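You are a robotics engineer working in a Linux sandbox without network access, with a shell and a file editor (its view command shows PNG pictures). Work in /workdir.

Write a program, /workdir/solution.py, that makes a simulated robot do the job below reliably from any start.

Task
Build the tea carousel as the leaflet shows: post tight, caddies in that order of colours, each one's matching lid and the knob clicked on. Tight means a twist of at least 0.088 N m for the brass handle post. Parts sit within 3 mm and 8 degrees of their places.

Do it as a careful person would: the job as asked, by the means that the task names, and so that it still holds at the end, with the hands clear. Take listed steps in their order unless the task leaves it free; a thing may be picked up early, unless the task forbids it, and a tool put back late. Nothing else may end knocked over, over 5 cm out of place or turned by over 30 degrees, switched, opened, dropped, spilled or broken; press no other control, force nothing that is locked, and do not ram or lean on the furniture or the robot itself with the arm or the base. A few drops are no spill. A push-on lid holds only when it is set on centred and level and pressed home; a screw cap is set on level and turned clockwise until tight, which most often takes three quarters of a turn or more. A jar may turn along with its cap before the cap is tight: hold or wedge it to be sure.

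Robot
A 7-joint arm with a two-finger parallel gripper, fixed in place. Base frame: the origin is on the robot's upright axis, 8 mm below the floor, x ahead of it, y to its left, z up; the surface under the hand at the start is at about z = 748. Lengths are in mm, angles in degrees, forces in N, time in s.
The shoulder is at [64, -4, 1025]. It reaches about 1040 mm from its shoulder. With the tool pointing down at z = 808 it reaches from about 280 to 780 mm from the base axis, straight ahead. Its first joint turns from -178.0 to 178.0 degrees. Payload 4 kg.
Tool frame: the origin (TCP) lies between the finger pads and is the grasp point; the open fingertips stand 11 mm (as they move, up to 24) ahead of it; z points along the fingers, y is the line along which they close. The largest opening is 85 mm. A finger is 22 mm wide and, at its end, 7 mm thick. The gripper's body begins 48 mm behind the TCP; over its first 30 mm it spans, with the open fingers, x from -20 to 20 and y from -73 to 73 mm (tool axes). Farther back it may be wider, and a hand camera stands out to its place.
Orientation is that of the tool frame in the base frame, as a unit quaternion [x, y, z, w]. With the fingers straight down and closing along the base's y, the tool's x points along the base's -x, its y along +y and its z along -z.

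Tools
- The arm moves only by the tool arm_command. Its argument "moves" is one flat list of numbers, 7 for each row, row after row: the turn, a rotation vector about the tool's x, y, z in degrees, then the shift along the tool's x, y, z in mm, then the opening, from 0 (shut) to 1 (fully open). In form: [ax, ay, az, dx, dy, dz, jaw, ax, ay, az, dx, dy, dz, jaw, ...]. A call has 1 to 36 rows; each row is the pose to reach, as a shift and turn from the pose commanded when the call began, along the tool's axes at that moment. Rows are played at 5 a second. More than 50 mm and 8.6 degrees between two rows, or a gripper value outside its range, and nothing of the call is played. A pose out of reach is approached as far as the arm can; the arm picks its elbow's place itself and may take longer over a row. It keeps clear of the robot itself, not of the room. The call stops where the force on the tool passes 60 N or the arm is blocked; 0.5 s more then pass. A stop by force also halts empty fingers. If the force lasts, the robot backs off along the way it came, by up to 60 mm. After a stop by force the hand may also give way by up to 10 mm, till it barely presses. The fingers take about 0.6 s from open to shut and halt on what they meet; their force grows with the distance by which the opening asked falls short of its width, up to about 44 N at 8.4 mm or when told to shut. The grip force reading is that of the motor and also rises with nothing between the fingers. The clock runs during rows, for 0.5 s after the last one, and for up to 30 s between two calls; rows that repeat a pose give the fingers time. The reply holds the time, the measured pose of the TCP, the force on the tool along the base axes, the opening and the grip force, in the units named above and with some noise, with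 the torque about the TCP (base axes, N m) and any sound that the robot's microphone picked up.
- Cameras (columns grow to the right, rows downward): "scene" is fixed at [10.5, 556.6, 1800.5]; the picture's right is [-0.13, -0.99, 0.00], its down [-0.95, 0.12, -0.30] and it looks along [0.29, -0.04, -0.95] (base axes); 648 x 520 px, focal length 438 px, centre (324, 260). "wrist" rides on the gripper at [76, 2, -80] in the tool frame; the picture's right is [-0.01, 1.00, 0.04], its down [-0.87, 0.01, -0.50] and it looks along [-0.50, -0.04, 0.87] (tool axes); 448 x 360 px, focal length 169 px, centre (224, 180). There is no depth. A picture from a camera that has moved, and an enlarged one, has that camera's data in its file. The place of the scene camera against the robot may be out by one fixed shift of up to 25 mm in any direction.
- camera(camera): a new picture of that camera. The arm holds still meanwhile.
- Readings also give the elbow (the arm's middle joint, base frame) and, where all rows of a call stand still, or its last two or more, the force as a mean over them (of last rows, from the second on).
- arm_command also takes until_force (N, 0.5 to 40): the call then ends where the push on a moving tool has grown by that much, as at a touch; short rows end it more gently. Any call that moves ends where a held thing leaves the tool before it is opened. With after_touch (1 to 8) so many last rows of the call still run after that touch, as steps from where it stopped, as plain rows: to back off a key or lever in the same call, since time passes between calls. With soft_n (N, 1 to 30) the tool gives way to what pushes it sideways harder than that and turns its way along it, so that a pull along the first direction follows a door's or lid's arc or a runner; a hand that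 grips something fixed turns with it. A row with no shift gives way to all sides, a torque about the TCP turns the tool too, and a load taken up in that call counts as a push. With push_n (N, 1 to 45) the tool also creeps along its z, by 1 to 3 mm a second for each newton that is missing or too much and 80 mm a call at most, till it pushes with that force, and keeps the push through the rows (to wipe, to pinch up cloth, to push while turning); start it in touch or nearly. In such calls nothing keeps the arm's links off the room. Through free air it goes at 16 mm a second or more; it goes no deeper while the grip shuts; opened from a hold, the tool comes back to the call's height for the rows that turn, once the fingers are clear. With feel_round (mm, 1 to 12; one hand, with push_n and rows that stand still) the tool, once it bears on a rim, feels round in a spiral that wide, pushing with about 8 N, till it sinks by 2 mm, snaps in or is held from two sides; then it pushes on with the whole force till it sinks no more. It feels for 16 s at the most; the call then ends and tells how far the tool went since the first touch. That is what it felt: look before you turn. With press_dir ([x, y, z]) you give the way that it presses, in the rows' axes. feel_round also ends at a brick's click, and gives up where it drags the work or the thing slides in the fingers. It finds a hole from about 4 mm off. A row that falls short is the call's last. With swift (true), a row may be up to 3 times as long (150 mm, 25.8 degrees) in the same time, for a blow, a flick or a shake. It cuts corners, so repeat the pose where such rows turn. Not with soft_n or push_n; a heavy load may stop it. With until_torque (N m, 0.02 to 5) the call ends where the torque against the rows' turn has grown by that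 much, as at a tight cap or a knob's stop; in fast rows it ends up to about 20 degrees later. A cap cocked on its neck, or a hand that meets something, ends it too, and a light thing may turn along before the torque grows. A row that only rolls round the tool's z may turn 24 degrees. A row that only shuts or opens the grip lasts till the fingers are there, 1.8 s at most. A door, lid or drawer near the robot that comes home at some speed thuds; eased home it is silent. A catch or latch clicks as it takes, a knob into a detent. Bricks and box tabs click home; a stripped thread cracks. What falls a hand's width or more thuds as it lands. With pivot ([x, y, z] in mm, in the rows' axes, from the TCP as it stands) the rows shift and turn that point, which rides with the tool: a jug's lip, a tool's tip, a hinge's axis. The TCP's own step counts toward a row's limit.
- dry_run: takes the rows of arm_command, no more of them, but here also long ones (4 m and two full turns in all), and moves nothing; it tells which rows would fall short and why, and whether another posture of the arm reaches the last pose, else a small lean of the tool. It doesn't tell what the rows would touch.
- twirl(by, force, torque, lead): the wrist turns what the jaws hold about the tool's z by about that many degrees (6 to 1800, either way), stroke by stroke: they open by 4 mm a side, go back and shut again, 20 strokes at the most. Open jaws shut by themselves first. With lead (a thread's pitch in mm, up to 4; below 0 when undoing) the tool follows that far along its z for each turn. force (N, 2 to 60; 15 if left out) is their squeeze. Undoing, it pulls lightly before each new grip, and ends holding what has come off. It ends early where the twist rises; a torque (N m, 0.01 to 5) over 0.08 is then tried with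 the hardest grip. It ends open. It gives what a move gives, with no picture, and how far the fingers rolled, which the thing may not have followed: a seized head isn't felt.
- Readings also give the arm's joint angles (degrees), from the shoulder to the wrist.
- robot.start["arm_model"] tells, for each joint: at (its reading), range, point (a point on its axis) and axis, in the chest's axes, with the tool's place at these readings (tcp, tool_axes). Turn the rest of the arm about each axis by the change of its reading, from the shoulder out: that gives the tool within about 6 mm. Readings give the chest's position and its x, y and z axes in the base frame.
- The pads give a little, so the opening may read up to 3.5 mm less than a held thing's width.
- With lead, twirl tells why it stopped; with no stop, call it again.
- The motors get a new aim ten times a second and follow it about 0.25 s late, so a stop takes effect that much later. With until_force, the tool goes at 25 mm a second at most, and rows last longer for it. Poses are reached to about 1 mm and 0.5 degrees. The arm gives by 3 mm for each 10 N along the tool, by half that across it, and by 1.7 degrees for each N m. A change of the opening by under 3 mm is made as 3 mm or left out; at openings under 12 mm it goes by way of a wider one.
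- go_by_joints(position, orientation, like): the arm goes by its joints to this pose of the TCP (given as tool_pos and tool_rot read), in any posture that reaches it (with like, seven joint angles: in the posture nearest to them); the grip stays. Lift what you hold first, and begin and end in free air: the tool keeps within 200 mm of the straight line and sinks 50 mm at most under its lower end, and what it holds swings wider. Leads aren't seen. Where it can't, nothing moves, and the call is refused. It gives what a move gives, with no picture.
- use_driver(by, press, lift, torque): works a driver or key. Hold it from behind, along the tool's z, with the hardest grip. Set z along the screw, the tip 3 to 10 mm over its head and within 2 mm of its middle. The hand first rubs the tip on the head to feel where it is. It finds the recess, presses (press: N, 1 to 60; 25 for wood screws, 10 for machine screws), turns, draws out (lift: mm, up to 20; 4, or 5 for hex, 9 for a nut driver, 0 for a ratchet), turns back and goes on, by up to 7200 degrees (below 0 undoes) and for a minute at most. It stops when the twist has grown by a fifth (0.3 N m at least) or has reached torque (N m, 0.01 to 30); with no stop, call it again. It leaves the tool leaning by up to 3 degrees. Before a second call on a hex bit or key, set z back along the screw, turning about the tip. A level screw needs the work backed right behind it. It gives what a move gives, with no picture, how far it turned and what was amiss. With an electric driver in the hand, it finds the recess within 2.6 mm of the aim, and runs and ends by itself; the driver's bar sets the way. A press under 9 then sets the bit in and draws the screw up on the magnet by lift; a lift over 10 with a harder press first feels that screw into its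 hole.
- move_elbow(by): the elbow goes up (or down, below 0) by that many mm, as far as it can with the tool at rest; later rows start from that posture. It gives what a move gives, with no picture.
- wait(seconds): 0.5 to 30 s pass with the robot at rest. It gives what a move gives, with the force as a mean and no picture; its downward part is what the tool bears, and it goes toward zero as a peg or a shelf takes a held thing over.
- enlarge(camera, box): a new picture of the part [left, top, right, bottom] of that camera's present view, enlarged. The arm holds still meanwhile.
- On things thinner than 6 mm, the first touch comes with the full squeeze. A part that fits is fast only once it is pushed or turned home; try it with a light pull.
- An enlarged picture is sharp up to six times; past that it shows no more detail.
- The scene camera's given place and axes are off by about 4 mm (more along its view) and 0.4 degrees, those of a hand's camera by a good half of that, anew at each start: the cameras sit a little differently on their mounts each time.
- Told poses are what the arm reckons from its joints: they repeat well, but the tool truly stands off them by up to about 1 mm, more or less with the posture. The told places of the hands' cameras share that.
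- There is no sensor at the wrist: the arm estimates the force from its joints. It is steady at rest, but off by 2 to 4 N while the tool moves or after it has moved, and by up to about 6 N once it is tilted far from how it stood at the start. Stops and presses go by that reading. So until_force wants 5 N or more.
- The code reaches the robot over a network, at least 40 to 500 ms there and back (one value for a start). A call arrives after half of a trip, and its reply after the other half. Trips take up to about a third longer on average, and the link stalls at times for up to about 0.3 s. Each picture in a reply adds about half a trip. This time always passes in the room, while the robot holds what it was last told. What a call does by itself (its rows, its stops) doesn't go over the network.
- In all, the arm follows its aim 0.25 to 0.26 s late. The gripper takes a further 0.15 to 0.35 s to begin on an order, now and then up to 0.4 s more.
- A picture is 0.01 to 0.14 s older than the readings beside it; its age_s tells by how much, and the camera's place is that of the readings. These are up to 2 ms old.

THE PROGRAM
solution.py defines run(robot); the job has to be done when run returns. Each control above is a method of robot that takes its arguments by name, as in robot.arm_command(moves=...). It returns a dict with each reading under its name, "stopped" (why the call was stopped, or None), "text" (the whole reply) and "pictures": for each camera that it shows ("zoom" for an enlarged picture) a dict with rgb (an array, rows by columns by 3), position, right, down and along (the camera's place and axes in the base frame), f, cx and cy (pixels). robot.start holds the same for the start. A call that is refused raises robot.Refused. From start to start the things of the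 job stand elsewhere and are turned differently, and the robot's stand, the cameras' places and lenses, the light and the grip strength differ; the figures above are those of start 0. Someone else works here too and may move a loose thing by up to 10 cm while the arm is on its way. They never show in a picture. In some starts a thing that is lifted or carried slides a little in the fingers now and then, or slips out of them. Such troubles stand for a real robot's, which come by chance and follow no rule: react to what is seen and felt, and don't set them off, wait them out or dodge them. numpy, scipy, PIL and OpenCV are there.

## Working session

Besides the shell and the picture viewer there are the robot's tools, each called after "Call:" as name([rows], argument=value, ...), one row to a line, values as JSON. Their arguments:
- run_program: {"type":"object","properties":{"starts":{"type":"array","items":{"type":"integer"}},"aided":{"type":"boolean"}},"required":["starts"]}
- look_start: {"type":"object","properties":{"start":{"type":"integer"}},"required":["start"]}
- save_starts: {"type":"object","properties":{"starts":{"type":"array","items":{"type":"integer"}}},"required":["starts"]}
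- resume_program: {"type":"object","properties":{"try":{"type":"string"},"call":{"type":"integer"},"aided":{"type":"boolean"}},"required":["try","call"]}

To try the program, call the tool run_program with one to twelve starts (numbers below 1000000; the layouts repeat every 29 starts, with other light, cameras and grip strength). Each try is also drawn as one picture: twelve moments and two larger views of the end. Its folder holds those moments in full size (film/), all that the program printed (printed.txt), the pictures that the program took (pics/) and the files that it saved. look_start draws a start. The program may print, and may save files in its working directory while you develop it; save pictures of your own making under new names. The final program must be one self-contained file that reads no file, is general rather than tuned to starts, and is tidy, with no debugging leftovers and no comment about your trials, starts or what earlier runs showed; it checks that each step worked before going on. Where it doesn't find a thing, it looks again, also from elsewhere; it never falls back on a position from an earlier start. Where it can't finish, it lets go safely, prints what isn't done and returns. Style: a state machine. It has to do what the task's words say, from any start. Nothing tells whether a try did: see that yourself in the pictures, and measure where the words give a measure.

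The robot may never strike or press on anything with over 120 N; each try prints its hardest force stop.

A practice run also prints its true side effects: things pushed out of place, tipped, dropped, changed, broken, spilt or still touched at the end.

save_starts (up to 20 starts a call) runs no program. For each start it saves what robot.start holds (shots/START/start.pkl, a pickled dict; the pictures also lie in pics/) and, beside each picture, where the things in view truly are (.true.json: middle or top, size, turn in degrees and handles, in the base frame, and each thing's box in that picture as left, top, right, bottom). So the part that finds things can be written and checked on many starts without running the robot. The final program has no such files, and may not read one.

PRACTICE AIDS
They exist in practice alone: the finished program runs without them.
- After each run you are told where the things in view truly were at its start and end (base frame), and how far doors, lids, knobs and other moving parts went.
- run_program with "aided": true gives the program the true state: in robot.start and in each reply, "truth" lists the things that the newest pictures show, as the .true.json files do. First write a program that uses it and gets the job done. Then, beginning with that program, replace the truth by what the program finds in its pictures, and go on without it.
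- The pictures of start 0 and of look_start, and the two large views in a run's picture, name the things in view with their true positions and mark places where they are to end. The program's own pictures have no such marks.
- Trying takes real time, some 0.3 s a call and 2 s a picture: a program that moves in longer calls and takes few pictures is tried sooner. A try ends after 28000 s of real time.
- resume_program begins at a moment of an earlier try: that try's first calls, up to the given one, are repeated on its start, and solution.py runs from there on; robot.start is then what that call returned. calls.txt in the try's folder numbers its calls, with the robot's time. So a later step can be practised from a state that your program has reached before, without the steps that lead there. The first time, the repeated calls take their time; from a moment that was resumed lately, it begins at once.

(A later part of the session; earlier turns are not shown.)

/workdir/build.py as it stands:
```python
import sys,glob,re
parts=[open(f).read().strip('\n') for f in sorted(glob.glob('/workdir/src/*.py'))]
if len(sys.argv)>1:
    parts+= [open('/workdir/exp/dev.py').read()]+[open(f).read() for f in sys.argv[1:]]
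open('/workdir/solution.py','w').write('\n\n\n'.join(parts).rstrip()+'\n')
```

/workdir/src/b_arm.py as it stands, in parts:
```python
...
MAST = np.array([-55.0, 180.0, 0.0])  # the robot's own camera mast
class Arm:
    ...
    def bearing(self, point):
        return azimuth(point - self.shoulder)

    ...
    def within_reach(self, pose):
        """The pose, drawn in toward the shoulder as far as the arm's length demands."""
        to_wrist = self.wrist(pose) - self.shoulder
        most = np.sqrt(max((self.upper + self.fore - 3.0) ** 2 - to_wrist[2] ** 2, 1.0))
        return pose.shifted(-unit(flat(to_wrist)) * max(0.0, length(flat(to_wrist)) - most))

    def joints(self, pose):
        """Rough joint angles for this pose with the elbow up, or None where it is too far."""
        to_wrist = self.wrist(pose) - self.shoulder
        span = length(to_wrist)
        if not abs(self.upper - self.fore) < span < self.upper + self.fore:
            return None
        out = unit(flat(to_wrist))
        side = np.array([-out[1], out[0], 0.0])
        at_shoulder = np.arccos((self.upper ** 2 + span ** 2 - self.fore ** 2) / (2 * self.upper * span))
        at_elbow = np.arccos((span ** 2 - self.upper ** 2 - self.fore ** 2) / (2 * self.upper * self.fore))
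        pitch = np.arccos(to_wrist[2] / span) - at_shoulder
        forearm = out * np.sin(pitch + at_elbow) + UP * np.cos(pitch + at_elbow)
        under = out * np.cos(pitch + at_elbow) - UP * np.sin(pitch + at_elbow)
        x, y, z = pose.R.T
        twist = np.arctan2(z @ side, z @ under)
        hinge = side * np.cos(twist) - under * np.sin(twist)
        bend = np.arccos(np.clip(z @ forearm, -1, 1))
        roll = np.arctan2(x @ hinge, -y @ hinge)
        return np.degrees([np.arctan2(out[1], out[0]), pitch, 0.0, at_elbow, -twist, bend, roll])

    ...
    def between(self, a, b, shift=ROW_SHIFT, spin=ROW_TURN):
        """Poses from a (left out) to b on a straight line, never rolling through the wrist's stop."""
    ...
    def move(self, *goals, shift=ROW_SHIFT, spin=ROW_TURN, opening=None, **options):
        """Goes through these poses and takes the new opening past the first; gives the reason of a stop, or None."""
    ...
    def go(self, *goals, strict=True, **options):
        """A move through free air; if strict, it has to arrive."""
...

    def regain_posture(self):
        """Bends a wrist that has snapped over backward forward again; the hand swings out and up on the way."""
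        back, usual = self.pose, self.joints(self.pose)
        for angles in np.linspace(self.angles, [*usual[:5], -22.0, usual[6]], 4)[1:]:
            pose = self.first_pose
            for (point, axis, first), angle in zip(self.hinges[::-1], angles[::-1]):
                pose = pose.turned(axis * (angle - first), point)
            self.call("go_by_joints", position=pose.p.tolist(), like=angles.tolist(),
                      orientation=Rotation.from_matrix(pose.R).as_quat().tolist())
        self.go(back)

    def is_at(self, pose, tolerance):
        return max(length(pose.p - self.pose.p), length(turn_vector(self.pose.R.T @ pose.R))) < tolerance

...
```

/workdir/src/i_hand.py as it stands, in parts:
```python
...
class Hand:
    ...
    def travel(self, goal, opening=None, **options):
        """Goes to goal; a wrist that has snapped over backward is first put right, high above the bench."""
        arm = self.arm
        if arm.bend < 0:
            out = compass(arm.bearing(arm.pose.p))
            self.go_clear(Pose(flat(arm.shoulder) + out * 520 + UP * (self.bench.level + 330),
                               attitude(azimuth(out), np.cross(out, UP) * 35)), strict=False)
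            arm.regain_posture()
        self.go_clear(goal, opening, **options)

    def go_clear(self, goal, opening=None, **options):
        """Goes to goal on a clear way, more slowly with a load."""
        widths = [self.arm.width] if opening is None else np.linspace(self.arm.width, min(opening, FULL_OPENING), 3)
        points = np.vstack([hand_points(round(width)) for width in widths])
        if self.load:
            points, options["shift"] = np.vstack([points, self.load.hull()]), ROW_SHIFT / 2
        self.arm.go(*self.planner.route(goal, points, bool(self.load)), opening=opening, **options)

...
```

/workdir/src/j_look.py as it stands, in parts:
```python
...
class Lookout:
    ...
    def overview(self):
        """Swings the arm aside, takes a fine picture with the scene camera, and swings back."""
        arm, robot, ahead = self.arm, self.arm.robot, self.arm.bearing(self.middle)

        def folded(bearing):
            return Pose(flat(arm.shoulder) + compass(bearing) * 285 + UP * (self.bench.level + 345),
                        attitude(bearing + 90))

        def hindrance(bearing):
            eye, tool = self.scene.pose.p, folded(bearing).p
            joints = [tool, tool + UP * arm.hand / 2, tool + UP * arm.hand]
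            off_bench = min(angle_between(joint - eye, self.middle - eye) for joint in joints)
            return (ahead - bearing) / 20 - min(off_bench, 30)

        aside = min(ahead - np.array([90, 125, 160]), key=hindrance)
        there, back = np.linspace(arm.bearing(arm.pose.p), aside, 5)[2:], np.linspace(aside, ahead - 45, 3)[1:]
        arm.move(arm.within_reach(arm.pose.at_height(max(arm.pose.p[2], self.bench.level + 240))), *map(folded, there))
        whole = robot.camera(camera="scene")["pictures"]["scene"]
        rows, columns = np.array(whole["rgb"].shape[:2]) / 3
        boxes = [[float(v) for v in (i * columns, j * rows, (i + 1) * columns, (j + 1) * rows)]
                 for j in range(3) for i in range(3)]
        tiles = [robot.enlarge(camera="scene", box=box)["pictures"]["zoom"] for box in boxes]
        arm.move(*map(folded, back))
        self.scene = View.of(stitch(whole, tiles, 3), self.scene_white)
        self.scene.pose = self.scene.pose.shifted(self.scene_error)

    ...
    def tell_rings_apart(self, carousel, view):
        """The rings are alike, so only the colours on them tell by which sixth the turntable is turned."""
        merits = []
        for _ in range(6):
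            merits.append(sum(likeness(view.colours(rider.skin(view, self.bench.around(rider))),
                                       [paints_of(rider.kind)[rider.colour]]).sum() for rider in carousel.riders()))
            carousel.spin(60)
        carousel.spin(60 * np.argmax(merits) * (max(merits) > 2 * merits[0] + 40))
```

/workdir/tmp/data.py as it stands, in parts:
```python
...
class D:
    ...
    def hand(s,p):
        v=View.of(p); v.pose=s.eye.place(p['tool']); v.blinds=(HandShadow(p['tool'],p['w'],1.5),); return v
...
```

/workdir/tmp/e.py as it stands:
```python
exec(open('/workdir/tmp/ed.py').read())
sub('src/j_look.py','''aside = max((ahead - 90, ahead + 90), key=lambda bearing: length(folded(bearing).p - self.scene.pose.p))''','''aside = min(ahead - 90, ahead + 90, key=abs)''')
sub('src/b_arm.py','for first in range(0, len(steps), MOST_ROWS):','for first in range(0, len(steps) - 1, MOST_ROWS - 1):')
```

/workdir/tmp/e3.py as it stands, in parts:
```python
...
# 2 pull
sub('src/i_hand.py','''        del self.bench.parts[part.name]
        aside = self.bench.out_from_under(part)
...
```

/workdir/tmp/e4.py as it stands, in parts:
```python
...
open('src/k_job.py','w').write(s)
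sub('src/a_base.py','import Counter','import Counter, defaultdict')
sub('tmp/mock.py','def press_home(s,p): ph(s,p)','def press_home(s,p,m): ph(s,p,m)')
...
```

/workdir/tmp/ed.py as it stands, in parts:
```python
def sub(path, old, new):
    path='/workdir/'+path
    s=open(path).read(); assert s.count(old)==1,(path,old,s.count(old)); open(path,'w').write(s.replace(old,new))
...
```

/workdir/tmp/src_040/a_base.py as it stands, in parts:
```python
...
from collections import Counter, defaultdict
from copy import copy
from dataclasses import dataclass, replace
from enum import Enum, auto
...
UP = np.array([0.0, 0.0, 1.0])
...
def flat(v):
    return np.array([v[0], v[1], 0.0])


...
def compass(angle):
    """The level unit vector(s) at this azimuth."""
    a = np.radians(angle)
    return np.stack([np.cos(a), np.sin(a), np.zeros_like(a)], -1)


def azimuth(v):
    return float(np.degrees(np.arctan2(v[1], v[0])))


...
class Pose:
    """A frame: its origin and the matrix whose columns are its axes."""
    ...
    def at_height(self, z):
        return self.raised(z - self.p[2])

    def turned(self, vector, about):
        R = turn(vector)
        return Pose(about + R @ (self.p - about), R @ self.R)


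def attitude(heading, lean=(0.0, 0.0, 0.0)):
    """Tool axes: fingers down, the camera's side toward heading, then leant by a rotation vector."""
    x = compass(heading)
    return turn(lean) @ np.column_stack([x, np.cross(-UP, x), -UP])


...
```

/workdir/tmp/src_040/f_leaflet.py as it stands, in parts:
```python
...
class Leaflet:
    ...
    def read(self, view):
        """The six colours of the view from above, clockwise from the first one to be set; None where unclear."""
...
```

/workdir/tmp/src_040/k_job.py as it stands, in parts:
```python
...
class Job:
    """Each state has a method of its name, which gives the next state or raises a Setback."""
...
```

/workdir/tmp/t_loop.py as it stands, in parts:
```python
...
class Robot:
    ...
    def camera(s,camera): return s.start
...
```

Call:
resume_program(try="040_start28", call=123)

```text
start 28: the program crashed; ended at 328 s after 5 calls; force stops 0; side effects: tea post is still touched; picture: runs/050_start28/film.png
truly, at the start (base frame, mm): marble carousel foot middle [200.0, 526.0, 790.0], turned -58.0 degrees; steel bearing middle [-129.0, 668.0, 752.0], turned -144.0 degrees; wooden turntable middle [44.0, 709.0, 770.0], turned 82.0 degrees; green tea caddy middle [305.0, 195.0, 773.0], turned 136.0 degrees; yellow tea caddy middle [259.0, 273.0, 778.0], turned 15.0 degrees; red tea caddy middle [351.0, 588.0, 778.0], turned 130.0 degrees; blue tea caddy middle [526.0, 429.0, 778.0], turned -119.0 degrees; white tea caddy middle [375.0, 422.0, 778.0], turned -67.0 degrees; black tea caddy middle [399.0, 510.0, 778.0], turned 79.0 degrees; brass handle post middle [5.0, 521.0, 760.0], turned -49.0 degrees; wooden knob middle [278.0, 636.0, 764.0], turned 0.0 degrees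; green caddy lid middle [254.0, 401.0, 756.0], turned -154.0 degrees; yellow caddy lid middle [540.0, 323.0, 747.0], turned -110.0 degrees; red caddy lid middle [440.0, 468.0, 756.0], turned 129.0 degrees; blue caddy lid middle [135.0, 383.0, 756.0], turned -111.0 degrees; white caddy lid middle [423.0, 183.0, 747.0], turned -17.0 degrees
truly, at the end (base frame, mm): wooden turntable middle [198.0, 525.0, 797.0], turned 8.0 degrees; green tea caddy middle [305.0, 195.0, 773.0], turned 136.0 degrees; yellow tea caddy middle [259.0, 273.0, 778.0], turned 15.0 degrees; red tea caddy middle [351.0, 588.0, 778.0], turned 130.0 degrees; blue tea caddy middle [526.0, 429.0, 778.0], turned -119.0 degrees; white tea caddy middle [375.0, 422.0, 778.0], turned -67.0 degrees; black tea caddy middle [399.0, 510.0, 778.0], turned 79.0 degrees; brass handle post middle [-89.0, 661.0, 1138.0], turned -77.0 degrees; wooden knob middle [278.0, 636.0, 764.0], turned 0.0 degrees; green caddy lid middle [254.0, 401.0, 756.0], turned -154.0 degrees; yellow caddy lid middle [540.0, 323.0, 747.0], turned -110.0 degrees; red caddy lid middle [440.0, 468.0, 756.0], turned 129.0 degrees; blue caddy lid middle [135.0, 383.0, 756.0], turned -111.0 degrees; white caddy lid middle [423.0, 183.0, 747.0], turned -17.0 degrees; black caddy lid middle [187.0, 358.0, 756.0], turned 93.0 degrees
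start [-96.0, 619.0, 880.0] [108.0, 76.0, -59.0, 47.0, -84.0, -111.0, 48.0] None ["out of reach, approached as far as the arm can: row 29 (row 29: the arm would meet the robot's body; short by 5.0 mm and 4.0 degrees)"] 319.3 21.3
arm_command [-66.0, 505.0, 1078.0] [50.0, 50.0, -108.0, 103.0, -103.0, -76.0, 120.0] None [] 324.6 21.3
go_by_joints [-90.0, 641.0, 1138.0] [69.0, 33.0, -68.0, 103.0, -70.0, -55.0, 79.0] None [] 327.4 21.3
Traceback (most recent call last):
  File "solution.py", line 2534, in run
    J.hand.travel(arm.pose.raised(-20))
    ~~~~~~~~~~~~~^^^^^^^^^^^^^^^^^^^^^^
  File "solution.py", line 1588, in travel
    arm.regain_posture()
    ~~~~~~~~~~~~~~~~~~^^
  File "solution.py", line 282, in regain_posture
    self.call("go_by_joints", position=pose.p.tolist(), like=angles.tolist(),
    ~~~~~~~~~^^^^^^^^^^^^^^^^^^^^^^^^^^^^^^^^^^^^^^^^^^^^^^^^^^^^^^^^^^^^^^^^
  File "solution.py", line 2531, in c
    def c(control,**k): r=call(control,**k); show(control); return r
                          ~~~~^^^^^^^^^^^^^
  File "solution.py", line 175, in call
    self.note(getattr(self.robot, control)(**arguments))
              ~~~~~~~~~~~~~~~~~~~~~~~~~~~~^^^^^^^^^^^^^
Refused: it found no way there; nothing moved
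```

```bash
cd /workdir && export OMP_NUM_THREADS=1 && (python3 tmp/mock.py 0 1 2 3 4 5 6 > tmp/m1.txt 2>&1 & python3 tmp/mock.py 7 8 9 10 11 12 15 > tmp/m2.txt 2>&1; wait); cat tmp/m1.txt tmp/m2.txt | sed -e 's/R\[[^]]*\] [0-9.]*s//' | tr -d '\n' | sed 's/==/\n==/g' | sed -e 's/Colours[^=]*$//' | cut -c1-900
```

```text
Still running in the background as job /tmp/bash_jobs.1000/74a418fe321c (pid 14575).
```

```bash
cd /workdir && export OMP_NUM_THREADS=1 && cat > exp/stuck.py <<'E'
def run(robot):
    robot.start["pictures"]=robot.camera(camera="scene")["pictures"]; J=Job(robot); arm=J.arm; arm.jaw=0
    def show(w): print(w,arm.pose.p.round().tolist(),np.round(arm.reading['joint angles']).tolist(),arm.reading['stopped'],[l for l in arm.reading['text'].splitlines() if 'reach' in l],arm.reading['t'],arm.width)
    call=arm.call
    def c(control,**k): r=call(control,**k); show(control); return r
    arm.call=c
    out = compass(40.)
    high=Pose(flat(arm.shoulder) + out * 520 + UP * (748 + 330),attitude(azimuth(out), np.cross(out, UP) * 35))
    J.hand.go_clear(high, strict=False)
    def fk(angles):
        pose = arm.first_pose
        for (point, axis, first), angle in zip(arm.hinges[::-1], angles[::-1]): pose = pose.turned(axis * (angle - first), point)
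        return pose
    def gj(angles):
        pose=fk(angles)
        try: arm.call("go_by_joints", position=pose.p.tolist(), like=angles.tolist(),orientation=Rotation.from_matrix(pose.R).as_quat().tolist()); return True
        except robot.Refused as e: print('refused',angles.round(),e)
    a,b=arm.angles,arm.joints(arm.pose)
    if not gj(b):
        for q in np.linspace(a,b,4)[1:]: gj(q)
E
python3 build.py exp/stuck.py
```

```text
(no output)
```

Call:
resume_program(try="040_start28", call=123)

```text
start 28: the program ran to its end; ended at 329 s after 8 calls; force stops 0; side effects: tea post is still touched; picture: runs/051_start28/film.png
truly, at the start (base frame, mm): marble carousel foot middle [200.0, 526.0, 790.0], turned -58.0 degrees; steel bearing middle [-129.0, 668.0, 752.0], turned -144.0 degrees; wooden turntable middle [44.0, 709.0, 770.0], turned 82.0 degrees; green tea caddy middle [305.0, 195.0, 773.0], turned 136.0 degrees; yellow tea caddy middle [259.0, 273.0, 778.0], turned 15.0 degrees; red tea caddy middle [351.0, 588.0, 778.0], turned 130.0 degrees; blue tea caddy middle [526.0, 429.0, 778.0], turned -119.0 degrees; white tea caddy middle [375.0, 422.0, 778.0], turned -67.0 degrees; black tea caddy middle [399.0, 510.0, 778.0], turned 79.0 degrees; brass handle post middle [5.0, 521.0, 760.0], turned -49.0 degrees; wooden knob middle [278.0, 636.0, 764.0], turned 0.0 degrees; green caddy lid middle [254.0, 401.0, 756.0], turned -154.0 degrees; yellow caddy lid middle [540.0, 323.0, 747.0], turned -110.0 degrees; red caddy lid middle [440.0, 468.0, 756.0], turned 129.0 degrees; blue caddy lid middle [135.0, 383.0, 756.0], turned -111.0 degrees; white caddy lid middle [423.0, 183.0, 747.0], turned -17.0 degrees
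truly, at the end (base frame, mm): wooden turntable middle [198.0, 525.0, 797.0], turned 8.0 degrees; green tea caddy middle [305.0, 195.0, 773.0], turned 136.0 degrees; yellow tea caddy middle [259.0, 273.0, 778.0], turned 15.0 degrees; red tea caddy middle [351.0, 588.0, 778.0], turned 130.0 degrees; blue tea caddy middle [526.0, 429.0, 778.0], turned -119.0 degrees; white tea caddy middle [375.0, 422.0, 778.0], turned -67.0 degrees; black tea caddy middle [399.0, 510.0, 778.0], turned 79.0 degrees; brass handle post middle [537.0, 490.0, 1131.0], turned -126.0 degrees; wooden knob middle [278.0, 636.0, 764.0], turned 0.0 degrees; green caddy lid middle [254.0, 401.0, 756.0], turned -154.0 degrees; yellow caddy lid middle [540.0, 323.0, 747.0], turned -110.0 degrees; red caddy lid middle [440.0, 468.0, 756.0], turned 129.0 degrees; blue caddy lid middle [135.0, 383.0, 756.0], turned -111.0 degrees; white caddy lid middle [423.0, 183.0, 747.0], turned -17.0 degrees; black caddy lid middle [187.0, 358.0, 756.0], turned 93.0 degrees; tea carousel leaflet middle [489.0, 719.0, 872.0], turned -47.0 degrees
arm_command [459.0, 336.0, 1077.0] [-16.0, 44.0, -101.0, 102.0, -109.0, -68.0, 123.0] None [] 324.2 21.3
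arm_command [458.0, 334.0, 1079.0] [-17.0, 44.0, -102.0, 102.0, -109.0, -68.0, 123.0] None [] 325.4 21.3
refused [ 40.   7.   0. 104.  -0.  35.   0.] it found no way there; nothing moved
go_by_joints [522.0, 477.0, 1132.0] [4.0, 29.0, -64.0, 103.0, -74.0, -30.0, 82.0] None [] 328.4 21.3
refused [ 21.  19. -34. 103. -37.   0.  41.] it found no way there; nothing moved
refused [ 40.   7.   0. 104.  -0.  35.   0.] it found no way there; nothing moved
```

```bash
cd /workdir && export OMP_NUM_THREADS=1 && python3 - <<'E'
s=open('exp/stuck.py').read()
s=s[:s.index("    a,b=arm.angles")]+'''    for _ in range(6):
        if arm.bend < 10:
            arm.move(fk(arm.angles*[1,1,1,1,.6,1,.6]+[0,0,0,0,0,35,0]))
    arm.move(high)
'''
open('exp/stuck.py','w').write(s)
E
python3 build.py exp/stuck.py
```

```text
(no output)
```

Call:
resume_program(try="040_start28", call=123)

```text
start 28: the program ran to its end; ended at 347 s after 11 calls; force stops 0; side effects: tea post is still touched; picture: runs/052_start28/film.png
truly, at the start (base frame, mm): marble carousel foot middle [200.0, 526.0, 790.0], turned -58.0 degrees; steel bearing middle [-129.0, 668.0, 752.0], turned -144.0 degrees; wooden turntable middle [44.0, 709.0, 770.0], turned 82.0 degrees; green tea caddy middle [305.0, 195.0, 773.0], turned 136.0 degrees; yellow tea caddy middle [259.0, 273.0, 778.0], turned 15.0 degrees; red tea caddy middle [351.0, 588.0, 778.0], turned 130.0 degrees; blue tea caddy middle [526.0, 429.0, 778.0], turned -119.0 degrees; white tea caddy middle [375.0, 422.0, 778.0], turned -67.0 degrees; black tea caddy middle [399.0, 510.0, 778.0], turned 79.0 degrees; brass handle post middle [5.0, 521.0, 760.0], turned -49.0 degrees; wooden knob middle [278.0, 636.0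, 764.0], turned 0.0 degrees; green caddy lid middle [254.0, 401.0, 756.0], turned -154.0 degrees; yellow caddy lid middle [540.0, 323.0, 747.0], turned -110.0 degrees; red caddy lid middle [440.0, 468.0, 756.0], turned 129.0 degrees; blue caddy lid middle [135.0, 383.0, 756.0], turned -111.0 degrees; white caddy lid middle [423.0, 183.0, 747.0], turned -17.0 degrees
truly, at the end (base frame, mm): wooden turntable middle [198.0, 525.0, 797.0], turned 8.0 degrees; green tea caddy middle [305.0, 195.0, 773.0], turned 136.0 degrees; yellow tea caddy middle [259.0, 273.0, 778.0], turned 15.0 degrees; red tea caddy middle [351.0, 588.0, 778.0], turned 130.0 degrees; blue tea caddy middle [526.0, 429.0, 778.0], turned -119.0 degrees; white tea caddy middle [375.0, 422.0, 778.0], turned -67.0 degrees; black tea caddy middle [399.0, 510.0, 778.0], turned 79.0 degrees; brass handle post middle [247.0, 234.0, 1452.0], turned -9.0 degrees; wooden knob middle [278.0, 636.0, 764.0], turned 0.0 degrees; green caddy lid middle [254.0, 401.0, 756.0], turned -154.0 degrees; yellow caddy lid middle [540.0, 323.0, 747.0], turned -110.0 degrees; red caddy lid middle [440.0, 468.0, 756.0], turned 129.0 degrees; blue caddy lid middle [135.0, 383.0, 756.0], turned -111.0 degrees; white caddy lid middle [423.0, 183.0, 747.0], turned -17.0 degrees; black caddy lid middle [187.0, 358.0, 756.0], turned 93.0 degrees
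arm_command [459.0, 335.0, 1078.0] [-16.0, 44.0, -102.0, 102.0, -109.0, -67.0, 124.0] None [] 324.2 21.3
arm_command [459.0, 334.0, 1078.0] [-17.0, 44.0, -102.0, 103.0, -109.0, -67.0, 124.0] None [] 325.4 21.3
arm_command [479.0, 481.0, 1276.0] [-15.0, 48.0, -106.0, 103.0, -65.0, -39.0, 78.0] None [] 328.0 21.3
arm_command [314.0, 529.0, 1352.0] [-9.0, 59.0, -116.0, 103.0, -73.0, -19.0, 90.0] None [] 330.9 21.3
arm_command [158.0, 468.0, 1420.0] [8.0, 77.0, -138.0, 103.0, -111.0, -25.0, 134.0] None [] 334.2 21.3
arm_command [158.0, 358.0, 1556.0] [18.0, 84.0, -150.0, 103.0, -114.0, -8.0, 137.0] None [] 336.9 21.3
arm_command [180.0, 190.0, 1606.0] [40.0, 89.0, -175.0, 104.0, -140.0, -13.0, 167.0] None [] 342.9 21.3
arm_command [183.0, 187.0, 1607.0] [38.0, 89.0, -175.0, 101.0, -150.0, -18.0, 176.0] None ['out of reach, approached as far as the arm can: row 3 (row 3: joint 3, 7 at its end (1 is at the shoulder); short by 7.0 mm and 5.0 degrees)'] 344.1 21.3
arm_command [266.0, 231.0, 1445.0] [24.0, 69.0, -157.0, 33.0, -175.0, -118.0, 161.0] None ['out of reach, approached as far as the arm can: row 13 (row 13: joint 5, 6 at its end (1 is at the shoulder); short by 14.0 mm and 5.0 degrees)'] 347.4 21.3
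```

```bash
cd /workdir && cat > tmp/mshow <<'E'
#!/bin/bash
cat "$@" | sed -e 's/R\[[^]]*\] [0-9.]*s//' -e 's/Colours.*//' -e 's/The post took.*//' -e 's/T -\?[0-9]*, ( ([^)]*))/T /g' | tr -d '\n' | sed 's/==/\n==/g' | sed -E 's/[a-z]{3}(CAD|LID) [0-2]\.[0-9]( l[0-9]+)?, //g' | cut -c1-700; echo
E
chmod +x tmp/mshow; tmp/mshow tmp/m1.txt tmp/m2.txt
```

```text
== 0 (added red caddy) POS91 1.2 l7 aside, BEA 3.6, TUR 2.1 l8, POS95 inf/4.5/0.9/1.1/5.1 l43 aside, POS 0.9, KNO 2.4, T 40, ( (20, -152, 0, np.float64(0.0), 0.0, 7))T 60, ( (20, -172, -150, np.float64(0.6), 0.1, 12))T 60, ( (20, 128, -180, np.float64(0.7), 1.8, 7))T 60, ( (20, -172, -180, np.float64(0.6), 1.8, 7))T 60, ( (20, -172, -180, np.float64(0.6), 1.8, 7))bluCAD 4.2/1.0/4.2 9s, T 60, ( (20, -172, -180, np.float64(0.6), 1.8, 7))greLID 5.6/3.3/3.9 l8, T 60, ( (20, -172, -180, np.float64(0.6), 1.8, 7))yelLID 4.2/1.7/4.1, T 60, ( (20, -172, -180, np.float64(0.6), 2.1, 7))redLID 4.1/1.6/4.1, T 60, ( (20, -172, -180, np.float64(0.6), 3.2, 7))blaLID 4.1/1.6/4.1, T 60, ( (20, -172, -180, np.
== 1 greCAD 1.0 aside, BEA 4.3/2.1/4.3 l8, TUR 1.9 l8, POS88 inf/5.8/0.9/1.1/4.4 l36 6s aside, POS 0.9, KNO 2.0, whiCAD15 2.9, T -40, ( (0, -168, 150, np.float64(0.0), 0.4, -12))bluCAD 3.7 l8, greLID 3.9, yelLID 4.2/2.1/3.5, redLID 3.7, blaLID 3.7, T -60, ( (20, 152, 0, np.float64(0.6), 1.7, -8))whiLID 3.8, bluLID 7.6/4.3/5.1 l8 aside, bluLID 5.1/1.5/5.1 l8, The carousel is built.sim 924 cpu 98 bad 0 0
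== 2 BEA 4.4/3.1/3.6, TUR 2.8 l15, POS93 inf/9.0/1.4/1.9/4.6 l20 9s aside, POS95 inf/4.6/1.4/1.1/4.6 l42 7s aside, POS 1.4 l8, KNO 2.6 l7, T 50, ( (20, -156, 0, np.float64(0.2), 0.0, 7))T 60, ( (20, -166, 30, np.float64(0.5), 0.1, 12))T 60, ( (20, -166, -180, np.float64(0.5), 1.8, 7))T 60, ( (20, -166, -180, np.float64(0.5), 1.8, 7))T 60, ( (20, -166, -180, np.float64(0.5), 1.8, 7))redCAD 4.2/1.1/4.2 9s, T 60, ( (20, -166, -180, np.float64(0.5), 1.8, 7))greLID 4.5/2.2/4.0, T 60, ( (20, -166, -180, np.float64(0.5), 1.8, 7))yelLID 4.3/1.8/4.1, T 60, ( (20, -166, -180, np.float64(0.5), 2.1, 7))bluLID 4.1/1.6/4.1, T 60, ( (20, -166, -180, np.float64(0.5), 3.3, 7))blaLID 4.2/1.7/4.1, T 60, ( (20,
== 3 BEA 5.1/3.8/3.6 l15, TUR 3.4 l22, POS94 inf/4.6/1.0/1.1/5.2 l42 7s aside, POS 1.0, KNO 2.0, greCAD55 inf/inf/1.8/4.4 l20 aside, greCAD90 inf/4.4/2.0/1.3/4.4 l45 10s aside, T 30, ( (20, -147, 0, np.float64(0.0), 0.0, 7))T 60, ( (20, -177, -150, np.float64(1.0), 0.0, 12))T 60, ( (0, -117, 30, np.float64(0.5), 0.7, 12))T 60, ( (20, -177, -180, np.float64(1.0), 1.7, 7))T 60, ( (20, -177, -180, np.float64(1.0), 1.7, 7))bluCAD 4.0/1.1/4.0 9s, T 60, ( (20, -177, -180, np.float64(1.0), 1.7, 7))greLID 3.9, T 60, ( (20, -177, -180, np.float64(1.0), 1.7, 7))yelLID 4.2/1.8/4.0, T 60, ( (20, -177, -180, np.float64(1.0), 2.0, 7))redLID 4.5/2.1/4.0 l8, T 60, ( (20, -177, -180, np.float64(1.0), 3.0, 7)
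== 4 (added red lid) POS103 1.1 l5 aside, blaCAD 1.3 aside, BEA 4.3/3.1/3.9 l7, TUR 2.5 l15, POS95 inf/4.1/0.9/1.1/4.1 l42 aside, POS 0.9, KNO 2.4, T 80, ( (0, 174, 120, np.float64(0.0), 0.3, 9))T 60, ( (0, -166, -150, np.float64(0.0), 0.6, 12))greCAD19 2.9 l19, T 60, ( (20, -166, -180, np.float64(0.6), 2.0, 8))T 60, ( (20, -166, -180, np.float64(0.6), 2.0, 8))T 60, ( (20, -166, -180, np.float64(0.6), 2.0, 8))bluCAD 3.8 l7, T 60, ( (20, -166, -180, np.float64(0.6), 2.0, 8))redLID 3.4, T 60, ( (20, -166, -180, np.float64(0.6), 2.0, 8))yelLID 4.0/2.0/3.7 l8, T 60, ( (20, -166, -180, np.float64(0.6), 2.2, 8))greLID 3.9, T 60, ( (20, -166, -180, np.float64(0.6), 3.0, 8))blaLID 4.0, T 60, ( (20, 
== 5 BEA 3.7, TUR 2.1 l8, POS96 inf/4.7/0.9/1.1/4.3 l43 6s aside, POS 0.9, KNO 2.1, T 30, ( (20, -153, 90, np.float64(0.2), 0.0, 4))T 60, ( (20, 177, -180, np.float64(0.9), 0.3, 7))greCAD17 2.5 l17, T 60, ( (20, 117, -180, np.float64(0.9), 1.9, 7))T 60, ( (20, 117, -180, np.float64(0.9), 1.9, 7))T 60, ( (20, 117, -180, np.float64(0.9), 1.9, 7))bluCAD 4.3/1.1/4.3 10s, T 60, ( (20, 117, -180, np.float64(0.9), 1.9, 7))redLID 4.1/1.8/3.9, T 60, ( (20, 177, -180, np.float64(0.9), 1.9, 7))yelLID 5.8/3.4/4.0 l7, T 60, ( (20, 177, -180, np.float64(0.9), 2.1, 7))greLID 4.3/1.8/4.0, T 60, ( (20, 117, -180, np.float64(0.9), 3.3, 7))blaLID11 4.9/2.4/4.0 l11, T 60, ( (20, 117, -180, np.float64(0.9), 3.3,
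== 7 greCAD 1.1 aside, BEA15 5.2/3.8/3.5 l7, TUR 1.5, POS95 inf/inf/1.2/5.3 aside, POS95 inf/5.3/1.4/1.1/5.3 l42 8s aside, POS 1.4 l8, KNO 2.0, redCAD89 inf/inf/1.4/5.3 l8 aside, redCAD90 inf/5.3/2.1/1.2/5.3 l45 12s aside, T -40, ( (20, 129, 0, np.float64(0.0), 1.3, -7))bluCAD 3.9, greLID 3.9, yelLID 3.9, redLID 4.2/2.0/3.8 l8, blaLID18 5.6/3.5/3.8 l5, T -60, ( (20, 149, 0, np.float64(0.4), 1.5, -7))whiLID20 4.8/2.7/3.8 l6, bluLID 5.4/1.5/5.4 l7, The carousel is built.sim 1033 cpu 122 bad 0 0
== 8 whiCAD89 2.4 l15 aside, POS95 3.4 l18 aside, yelCAD 1.0 aside, BEA 3.8, TUR 2.6 l15, POS95 inf/4.8/0.9/1.1/4.2 l42 7s aside, POS 0.9, KNO 2.0, redCAD89 inf/inf/1.9/3.6 l16 aside, redCAD90 inf/3.6/2.0 l45 aside, T 60, ( (0, 179, 60, np.float64(0.0), 0.3, 17))T 60, ( (0, -121, 120, np.float64(0.0), 0.3, 8))greCAD 3.1 l8, T 60, ( (0, -121, 30, np.float64(0.0), 0.5, 12))T 60, ( (20, 179, 120, np.float64(1.0), 1.6, 8))whiCAD90 inf/3.7/2.1 l45 aside, T 60, ( (20, 179, 120, np.float64(1.0), 1.6, 8))bluCAD 3.9 l7, T 60, ( (20, 179, 120, np.float64(1.0), 1.6, 8))redLID 3.5, T 60, ( (20, 179, 120, np.float64(1.0), 1.6, 8))yelLID 3.8, T 60, ( (20, 179, -180, np.float64(1.0), 2.2, 8))greLID 3.9, T 
== 9 whiCAD 1.2 aside, BEA 6.4/5.3/4.9 l15, TUR 3.4 l23, POS94 inf/inf/4.2/5.0 l24 aside, POS95 inf/5.0/2.3/3.4/4.6 l42 aside, POS 2.3 l15, KNO 2.1, greCAD6 2.9 l11, T 40, ( (0, -174, 60, np.float64(0.0), 0.4, 17))T 60, ( (0, -134, 60, np.float64(0.0), 0.4, 17))T 60, ( (0, -74, 120, np.float64(0.0), 0.4, 8))blaCAD 3.5 l15, T 60, ( (0, -14, -60, np.float64(0.1), 0.4, 8))T 60, ( (0, -14, 30, np.float64(0.1), 0.7, 12))bluCAD 4.2/1.2/4.2 l8 9s, T 60, ( (20, -134, 0, np.float64(0.6), 1.7, 7))greLID 4.1/1.9/3.8, T 60, ( (20, -134, 0, np.float64(0.6), 1.7, 7))yelLID 4.3/1.9/4.0, T 60, ( (20, -134, 0, np.float64(0.6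), 1.7, 7))redLID 4.3/1.9/4.0, T 60, ( (20, -134, 0, np.float64(0.6), 1.9, 7))blaLID 
== 10 BEA 4.8/3.6/3.6, TUR 2.8 l15, POS98 inf/8.0/0.9/1.1/6.5/1.1/4.6 9s aside, POS95 inf/4.6/0.9/1.1/6.5/1.1/4.6 l50 11s aside, POS 0.9, KNO 2.1, T 50, ( (20, -164, 30, np.float64(0.5), 0.0, 12))yelCAD4 4.5/3.4/2.2 l18, T 60, ( (20, -174, -150, np.float64(0.8), 0.1, 12))T 60, ( (20, -174, 180, np.float64(0.8), 1.8, 7))T 60, ( (20, -174, 180, np.float64(0.8), 1.8, 7))T 60, ( (20, -174, 180, np.float64(0.8), 1.8, 7))greCAD 4.2/1.1/4.2 9s, T 60, ( (20, -174, -180, np.float64(0.8), 1.8, 7))redLID19 5.8/4.0/3.9 l11, T 60, ( (20, -174, -180, np.float64(0.8), 1.8, 7))yelLID 5.6/3.1/4.1, T 60, ( (20, -174, -180, np.float64(0.8), 2.1, 7))bluLID13 4.5/2.2/4.1 l5, T 60, ( (20, -174, -180, np.float64(0
== 11 BEA 3.7, TUR 2.7 l15, POS95 inf/4.2/0.9/1.1/4.2 l42 aside, POS 0.9, KNO 2.1, greCAD11 2.7 l11, T 40, ( (0, -116, 60, np.float64(0.0), 0.4, 17))T 60, ( (0, -136, 60, np.float64(0.0), 0.4, 17))redCAD89 inf/inf/2.6/3.6 l16 aside, redCAD90 inf/3.6/2.2 l45 aside, T 60, ( (0, -76, -60, np.float64(0.2), 0.4, 8))T 60, ( (0, -16, 60, np.float64(0.2), 0.4, 17))T 60, ( (0, -16, 30, np.float64(0.3), 0.7, 12))bluCAD 4.3/1.2/4.1 l8 9s, T 60, ( (20, -136, 0, np.float64(0.6), 1.7, 7))greLID 3.9, T 60, ( (20, -136, 0, np.float64(0.6), 1.7, 7))yelLID 4.0, T 60, ( (20, -136, 0, np.float64(0.6), 1.7, 7))redLID 4.1/1.7/4.0, T 60, ( (20, -136, 0, np.float64(0.6), 1.9, 7))blaLID 4.9/2.5/4.0, T 60, ( (20, -13
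== 12 POS94 1.4 l3 aside, BEA 3.6, TUR 1.9 l7, POS95 inf/4.7/0.9/1.1/5.1 l42 7s aside, POS 0.9, KNO 2.0, T -40, ( (20, -98, 0, np.float64(0.3), 0.0, -8))greCAD18 2.8 l3, blaCAD11 2.8 l4, T 50, ( (0, 162, 120, np.float64(0.0), 0.3, 8))T 60, ( (0, 152, -150, np.float64(0.0), 0.5, 12))bluCAD 3.8 l7, T 60, ( (20, -148, 0, np.float64(0.4), 1.7, 8))redLID 3.6, T 60, ( (20, 92, 0, np.float64(0.9), 1.7, 8))yelLID 4.1/1.9/3.8, T 60, ( (20, 92, 0, np.float64(0.9), 1.7, 8))greLID 3.8, T 60, ( (20, 92, 0, np.float64(0.9), 1.7, 8))blaLID 3.9, T 60, ( (20, 92, 0, np.float64(0.9), 1.9, 8))whiLID 3.8, T 60, ( (20, -148, 0, np.float64(0.4), 2.7, 8))bluLID 5.4/1.9/5.3 l8, The carousel is built.sim 1072 cpu 10
```

```bash
cd /workdir && export OMP_NUM_THREADS=1 && python3 - <<'E'
s=open('exp/stuck.py').read()
s=s[:s.index("    for _ in range(6)")]+'''    a,b=arm.angles,arm.joints(arm.pose); b[5]=-22
    if all(gj(q) for q in np.linspace(a,b,3)[1:]):
        arm.move(high)
'''
open('exp/stuck.py','w').write(s)
E
python3 build.py exp/stuck.py; sed -i "s/-e 's\/T -[^']*'/-e 's\/np.float64(\\\\([^)]*\\\\))\/\\\\1\/g' -e 's\/T -\\\\?[0-9]*, ( ([^)]*))\/T \/g'/" tmp/mshow; cat tmp/mshow
```

```text
#!/bin/bash
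cat "$@" | sed -e 's/R\[[^]]*\] [0-9.]*s//' -e 's/Colours.*//' -e 's/The post took.*//' -e 's/np.float64(\([^)]*\))/\1/g' -e 's/T -\?[0-9]*, ( ([^)]*))/T /g' | tr -d '\n' | sed 's/==/\n==/g' | sed -E 's/[a-z]{3}(CAD|LID) [0-2]\.[0-9]( l[0-9]+)?, //g' | cut -c1-700; echo
```

Call:
resume_program(try="040_start28", call=123)

```text
start 28: the program ran to its end; ended at 336 s after 7 calls; force stops 0; side effects: tea post is still touched; picture: runs/053_start28/film.png
truly, at the start (base frame, mm): marble carousel foot middle [200.0, 526.0, 790.0], turned -58.0 degrees; steel bearing middle [-129.0, 668.0, 752.0], turned -144.0 degrees; wooden turntable middle [44.0, 709.0, 770.0], turned 82.0 degrees; green tea caddy middle [305.0, 195.0, 773.0], turned 136.0 degrees; yellow tea caddy middle [259.0, 273.0, 778.0], turned 15.0 degrees; red tea caddy middle [351.0, 588.0, 778.0], turned 130.0 degrees; blue tea caddy middle [526.0, 429.0, 778.0], turned -119.0 degrees; white tea caddy middle [375.0, 422.0, 778.0], turned -67.0 degrees; black tea caddy middle [399.0, 510.0, 778.0], turned 79.0 degrees; brass handle post middle [5.0, 521.0, 760.0], turned -49.0 degrees; wooden knob middle [278.0, 636.0, 764.0], turned 0.0 degrees; green caddy lid middle [254.0, 401.0, 756.0], turned -154.0 degrees; yellow caddy lid middle [540.0, 323.0, 747.0], turned -110.0 degrees; red caddy lid middle [440.0, 468.0, 756.0], turned 129.0 degrees; blue caddy lid middle [135.0, 383.0, 756.0], turned -111.0 degrees; white caddy lid middle [423.0, 183.0, 747.0], turned -17.0 degrees
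truly, at the end (base frame, mm): marble carousel foot middle [199.0, 525.0, 790.0], turned -58.0 degrees; wooden turntable middle [198.0, 525.0, 797.0], turned 8.0 degrees; green tea caddy middle [305.0, 195.0, 773.0], turned 136.0 degrees; yellow tea caddy middle [259.0, 273.0, 778.0], turned 15.0 degrees; red tea caddy middle [351.0, 588.0, 778.0], turned 130.0 degrees; blue tea caddy middle [526.0, 429.0, 778.0], turned -119.0 degrees; white tea caddy middle [375.0, 422.0, 778.0], turned -67.0 degrees; black tea caddy middle [399.0, 510.0, 778.0], turned 79.0 degrees; brass handle post middle [470.0, 345.0, 1067.0], turned -125.0 degrees; wooden knob middle [278.0, 636.0, 764.0], turned 0.0 degrees; green caddy lid middle [254.0, 401.0, 756.0], turned -154.0 degrees; yellow caddy lid middle [540.0, 323.0, 747.0], turned -110.0 degrees; red caddy lid middle [440.0, 468.0, 756.0], turned 129.0 degrees; blue caddy lid middle [135.0, 383.0, 756.0], turned -111.0 degrees; white caddy lid middle [423.0, 183.0, 747.0], turned -17.0 degrees; black caddy lid middle [187.0, 358.0, 756.0], turned 93.0 degrees
arm_command [459.0, 335.0, 1078.0] [-16.0, 44.0, -102.0, 102.0, -109.0, -67.0, 124.0] None [] 324.2 21.3
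arm_command [459.0, 334.0, 1078.0] [-17.0, 44.0, -102.0, 103.0, -109.0, -67.0, 124.0] None [] 325.4 21.3
go_by_joints [594.0, 425.0, 1204.0] [14.0, 24.0, -47.0, 103.0, -55.0, -43.0, 61.0] None [] 329.3 21.3
go_by_joints [560.0, 418.0, 1340.0] [38.0, 7.0, -2.0, 104.0, -1.0, -22.0, 2.0] None [] 333.3 21.3
arm_command [458.0, 335.0, 1077.0] [40.0, 7.0, 0.0, 104.0, -0.0, 35.0, 0.0] None [] 336.1 21.3
```

```bash
cd /workdir && export OMP_NUM_THREADS=1 && cat > tmp/e1.py <<'E'
exec(open('/workdir/tmp/ed.py').read())
A='src/b_arm.py'
between(A,'    def regain_posture(','    def is_at(','''    def regain_posture(self):
        """Bends a wrist that has snapped over backward forward again; the hand swings out and up on the way."""
        back, usual = self.pose, self.joints(self.pose)
        with suppress(self.robot.Refused):
            for angles in np.linspace(self.angles, [*usual[:5], -22.0, usual[6]], 3)[1:]:
                pose = self.pose_at(angles)
                self.call("go_by_joints", position=pose.p.tolist(), like=angles.tolist(),
                          orientation=Rotation.from_matrix(pose.R).as_quat().tolist())
        self.go(back)

''')
sub(A,'''    def joints(self, pose):''','''    def pose_at(self, angles):
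        pose = self.first_pose
        for (point, axis, first), angle in zip(self.hinges[::-1], angles[::-1]):
            pose = pose.turned(axis * (angle - first), point)
        return pose

    def joints(self, pose):''')
sub('src/a_base.py','from copy import copy\n','from contextlib import suppress\nfrom copy import copy\n')
sub('src/i_hand.py','out = compass(arm.bearing(arm.pose.p))','out = compass(min(arm.bearing(arm.pose.p), arm.bearing(MAST) - 80))')
E
python3 tmp/e1.py; tmp/mshow tmp/m1.txt tmp/m2.txt | sed -E 's/[a-z]{3}(CAD|LID)[0-9]* [0-9./]*( l[0-9]+)?( [0-9]+s)?, //g'; tail -c 600 tmp/m1.txt; ps aux | grep mock | head
```

```text
== 0 (added red caddy) POS91 1.2 l7 aside, BEA 3.6, TUR 2.1 l8, POS95 inf/4.5/0.9/1.1/5.1 l43 aside, POS 0.9, KNO 2.4, T T T T T T T T T T T The carousel is built.sim 1117 cpu 115 bad 0 0
== 1 greCAD 1.0 aside, BEA 4.3/2.1/4.3 l8, TUR 1.9 l8, POS88 inf/5.8/0.9/1.1/4.4 l36 6s aside, POS 0.9, KNO 2.0, T T bluLID 7.6/4.3/5.1 l8 aside, The carousel is built.sim 924 cpu 98 bad 0 0
== 2 BEA 4.4/3.1/3.6, TUR 2.8 l15, POS93 inf/9.0/1.4/1.9/4.6 l20 9s aside, POS95 inf/4.6/1.4/1.1/4.6 l42 7s aside, POS 1.4 l8, KNO 2.6 l7, T T T T T T T T T T T The carousel is built.sim 1104 cpu 120 bad 0 0
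== 3 BEA 5.1/3.8/3.6 l15, TUR 3.4 l22, POS94 inf/4.6/1.0/1.1/5.2 l42 7s aside, POS 1.0, KNO 2.0, greCAD55 inf/inf/1.8/4.4 l20 aside, greCAD90 inf/4.4/2.0/1.3/4.4 l45 10s aside, T T T T T T T T T T T The carousel is built.sim 1179 cpu 131 bad 0 0
== 4 (added red lid) POS103 1.1 l5 aside, blaCAD 1.3 aside, BEA 4.3/3.1/3.9 l7, TUR 2.5 l15, POS95 inf/4.1/0.9/1.1/4.1 l42 aside, POS 0.9, KNO 2.4, T T T T T T T T T T T The carousel is built.sim 1177 cpu 101 bad 0 0
== 5 BEA 3.7, TUR 2.1 l8, POS96 inf/4.7/0.9/1.1/4.3 l43 6s aside, POS 0.9, KNO 2.1, T T T T T T T T T T T The carousel is built.sim 1117 cpu 126 bad 0 0
== 6 BEA 5.7/4.6/3.7 l15, TUR 3.5 l23, POS100 inf/inf/1.3/5.1 7s aside, POS95 inf/5.1/0.9/1.1/5.1 l42 9s aside, POS 0.9, KNO 2.2, T T T T T T T T T T T The carousel is built.sim 1130 cpu 126 bad 0 0
== 7 greCAD 1.1 aside, BEA15 5.2/3.8/3.5 l7, TUR 1.5, POS95 inf/inf/1.2/5.3 aside, POS95 inf/5.3/1.4/1.1/5.3 l42 8s aside, POS 1.4 l8, KNO 2.0, redCAD89 inf/inf/1.4/5.3 l8 aside, redCAD90 inf/5.3/2.1/1.2/5.3 l45 12s aside, T T The carousel is built.sim 1033 cpu 122 bad 0 0
== 8 whiCAD89 2.4 l15 aside, POS95 3.4 l18 aside, yelCAD 1.0 aside, BEA 3.8, TUR 2.6 l15, POS95 inf/4.8/0.9/1.1/4.2 l42 7s aside, POS 0.9, KNO 2.0, redCAD89 inf/inf/1.9/3.6 l16 aside, redCAD90 inf/3.6/2.0 l45 aside, T T T T whiCAD90 inf/3.7/2.1 l45 aside, T T T T T T T The carousel is built.sim 1328 cpu 132 bad 0 0
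== 9 whiCAD 1.2 aside, BEA 6.4/5.3/4.9 l15, TUR 3.4 l23, POS94 inf/inf/4.2/5.0 l24 aside, POS95 inf/5.0/2.3/3.4/4.6 l42 aside, POS 2.3 l15, KNO 2.1, T T T T T T T T T T T The carousel is built.sim 1149 cpu 132 bad 0 0
== 10 BEA 4.8/3.6/3.6, TUR 2.8 l15, POS98 inf/8.0/0.9/1.1/6.5/1.1/4.6 9s aside, POS95 inf/4.6/0.9/1.1/6.5/1.1/4.6 l50 11s aside, POS 0.9, KNO 2.1, T T T T T T T T T T T The carousel is built.sim 1135 cpu 140 bad 0 0
== 11 BEA 3.7, TUR 2.7 l15, POS95 inf/4.2/0.9/1.1/4.2 l42 aside, POS 0.9, KNO 2.1, T T redCAD89 inf/inf/2.6/3.6 l16 aside, redCAD90 inf/3.6/2.2 l45 aside, T T T T T T T T T The carousel is built.sim 1197 cpu 129 bad 0 0
== 12 POS94 1.4 l3 aside, BEA 3.6, TUR 1.9 l7, POS95 inf/4.7/0.9/1.1/5.1 l42 7s aside, POS 0.9, KNO 2.0, T T T T T T T T T The carousel is built.sim 1072 cpu 108 bad 0 0
== 15 POS95 1.1 aside, redCAD 1.0 aside, FOO 1.6 l8 aside, BEA 4.5/2.8/4.5 l8, TUR 3.3 l23, POS95 inf/4.9/1.2/1.1/4.9 l43 8s aside, POS 1.2, KNO 2.3 l7, T T T T T T T T T T T greLID 7.3/3.8/4.9 l7 aside, The carousel is built.sim 1245 cpu 107 bad 0 0

:109 110:130 66:130 0:130 0:107] 1.0s
T 60, ( (20, -169, -180, np.float64(0.7), 2.1, 7))greLID 4.4/1.9/4.1, R[364:30 182:30 182:107 132:107 132:121 79:121 0:121 0:107] 1.2s
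T 60, ( (20, -169, -180, np.float64(0.7), 3.3, 7))blaLID 4.4/1.9/4.1, R[314:30 178:30 178:114 109:114 109:128 66:128 0:128 0:107] 0.9s
T 60, ( (20, -169, -180, np.float64(0.7), 3.3, 7))whiLID 4.1/1.6/4.1, R[392:32 217:32 217:109 129:109 129:130 77:130 0:130 0:107] 0.9s
T 60, ( (20, -169, -180, np.float64(0.7), 3.3, 7))bluLID 6.9/3.0/6.0 l15, R[120:100 72:107 0:107 0:107] 0.8s
The carousel is built.
sim 1130 cpu 126 bad 0 0
agent    14754  0.0  0.0   4320  2656 ?        S    05:51   0:00 grep mock
```

```bash
cd /workdir && export OMP_NUM_THREADS=1 && cat > tmp/e1.py <<'E'
exec(open('/workdir/tmp/ed.py').read())
L='src/j_look.py'
sub(L,'''        there, back = np.linspace(arm.bearing(arm.pose.p), aside, 5)[2:], np.linspace(aside, ahead - 45, 3)[1:]
        arm.move(arm.within_reach(arm.pose.at_height(max(arm.pose.p[2], self.bench.level + 240))), *map(folded, there))
''','''        way = np.linspace(arm.bearing(arm.pose.p), aside, round((ahead - aside) / 30) + 1)[1:]
        arm.move(arm.within_reach(arm.pose.at_height(max(arm.pose.p[2], self.bench.level + 240))), *map(folded, way))
''')
sub(L,'arm.move(*map(folded, back))','arm.move(*map(folded, np.linspace(aside, ahead - 45, 4)[1:]))')
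sub(L,'"""Swings the arm aside, takes a fine picture with the scene camera, and swings back."""','"""Swings the arm out of the scene camera\'s sight, takes a fine picture, and swings back."""')
E
python3 tmp/e1.py; python3 build.py && python3 tmp/lint.py; python3 build.py exp/full.py
```

```text
undefined run {'setback'}
2497 lines
```

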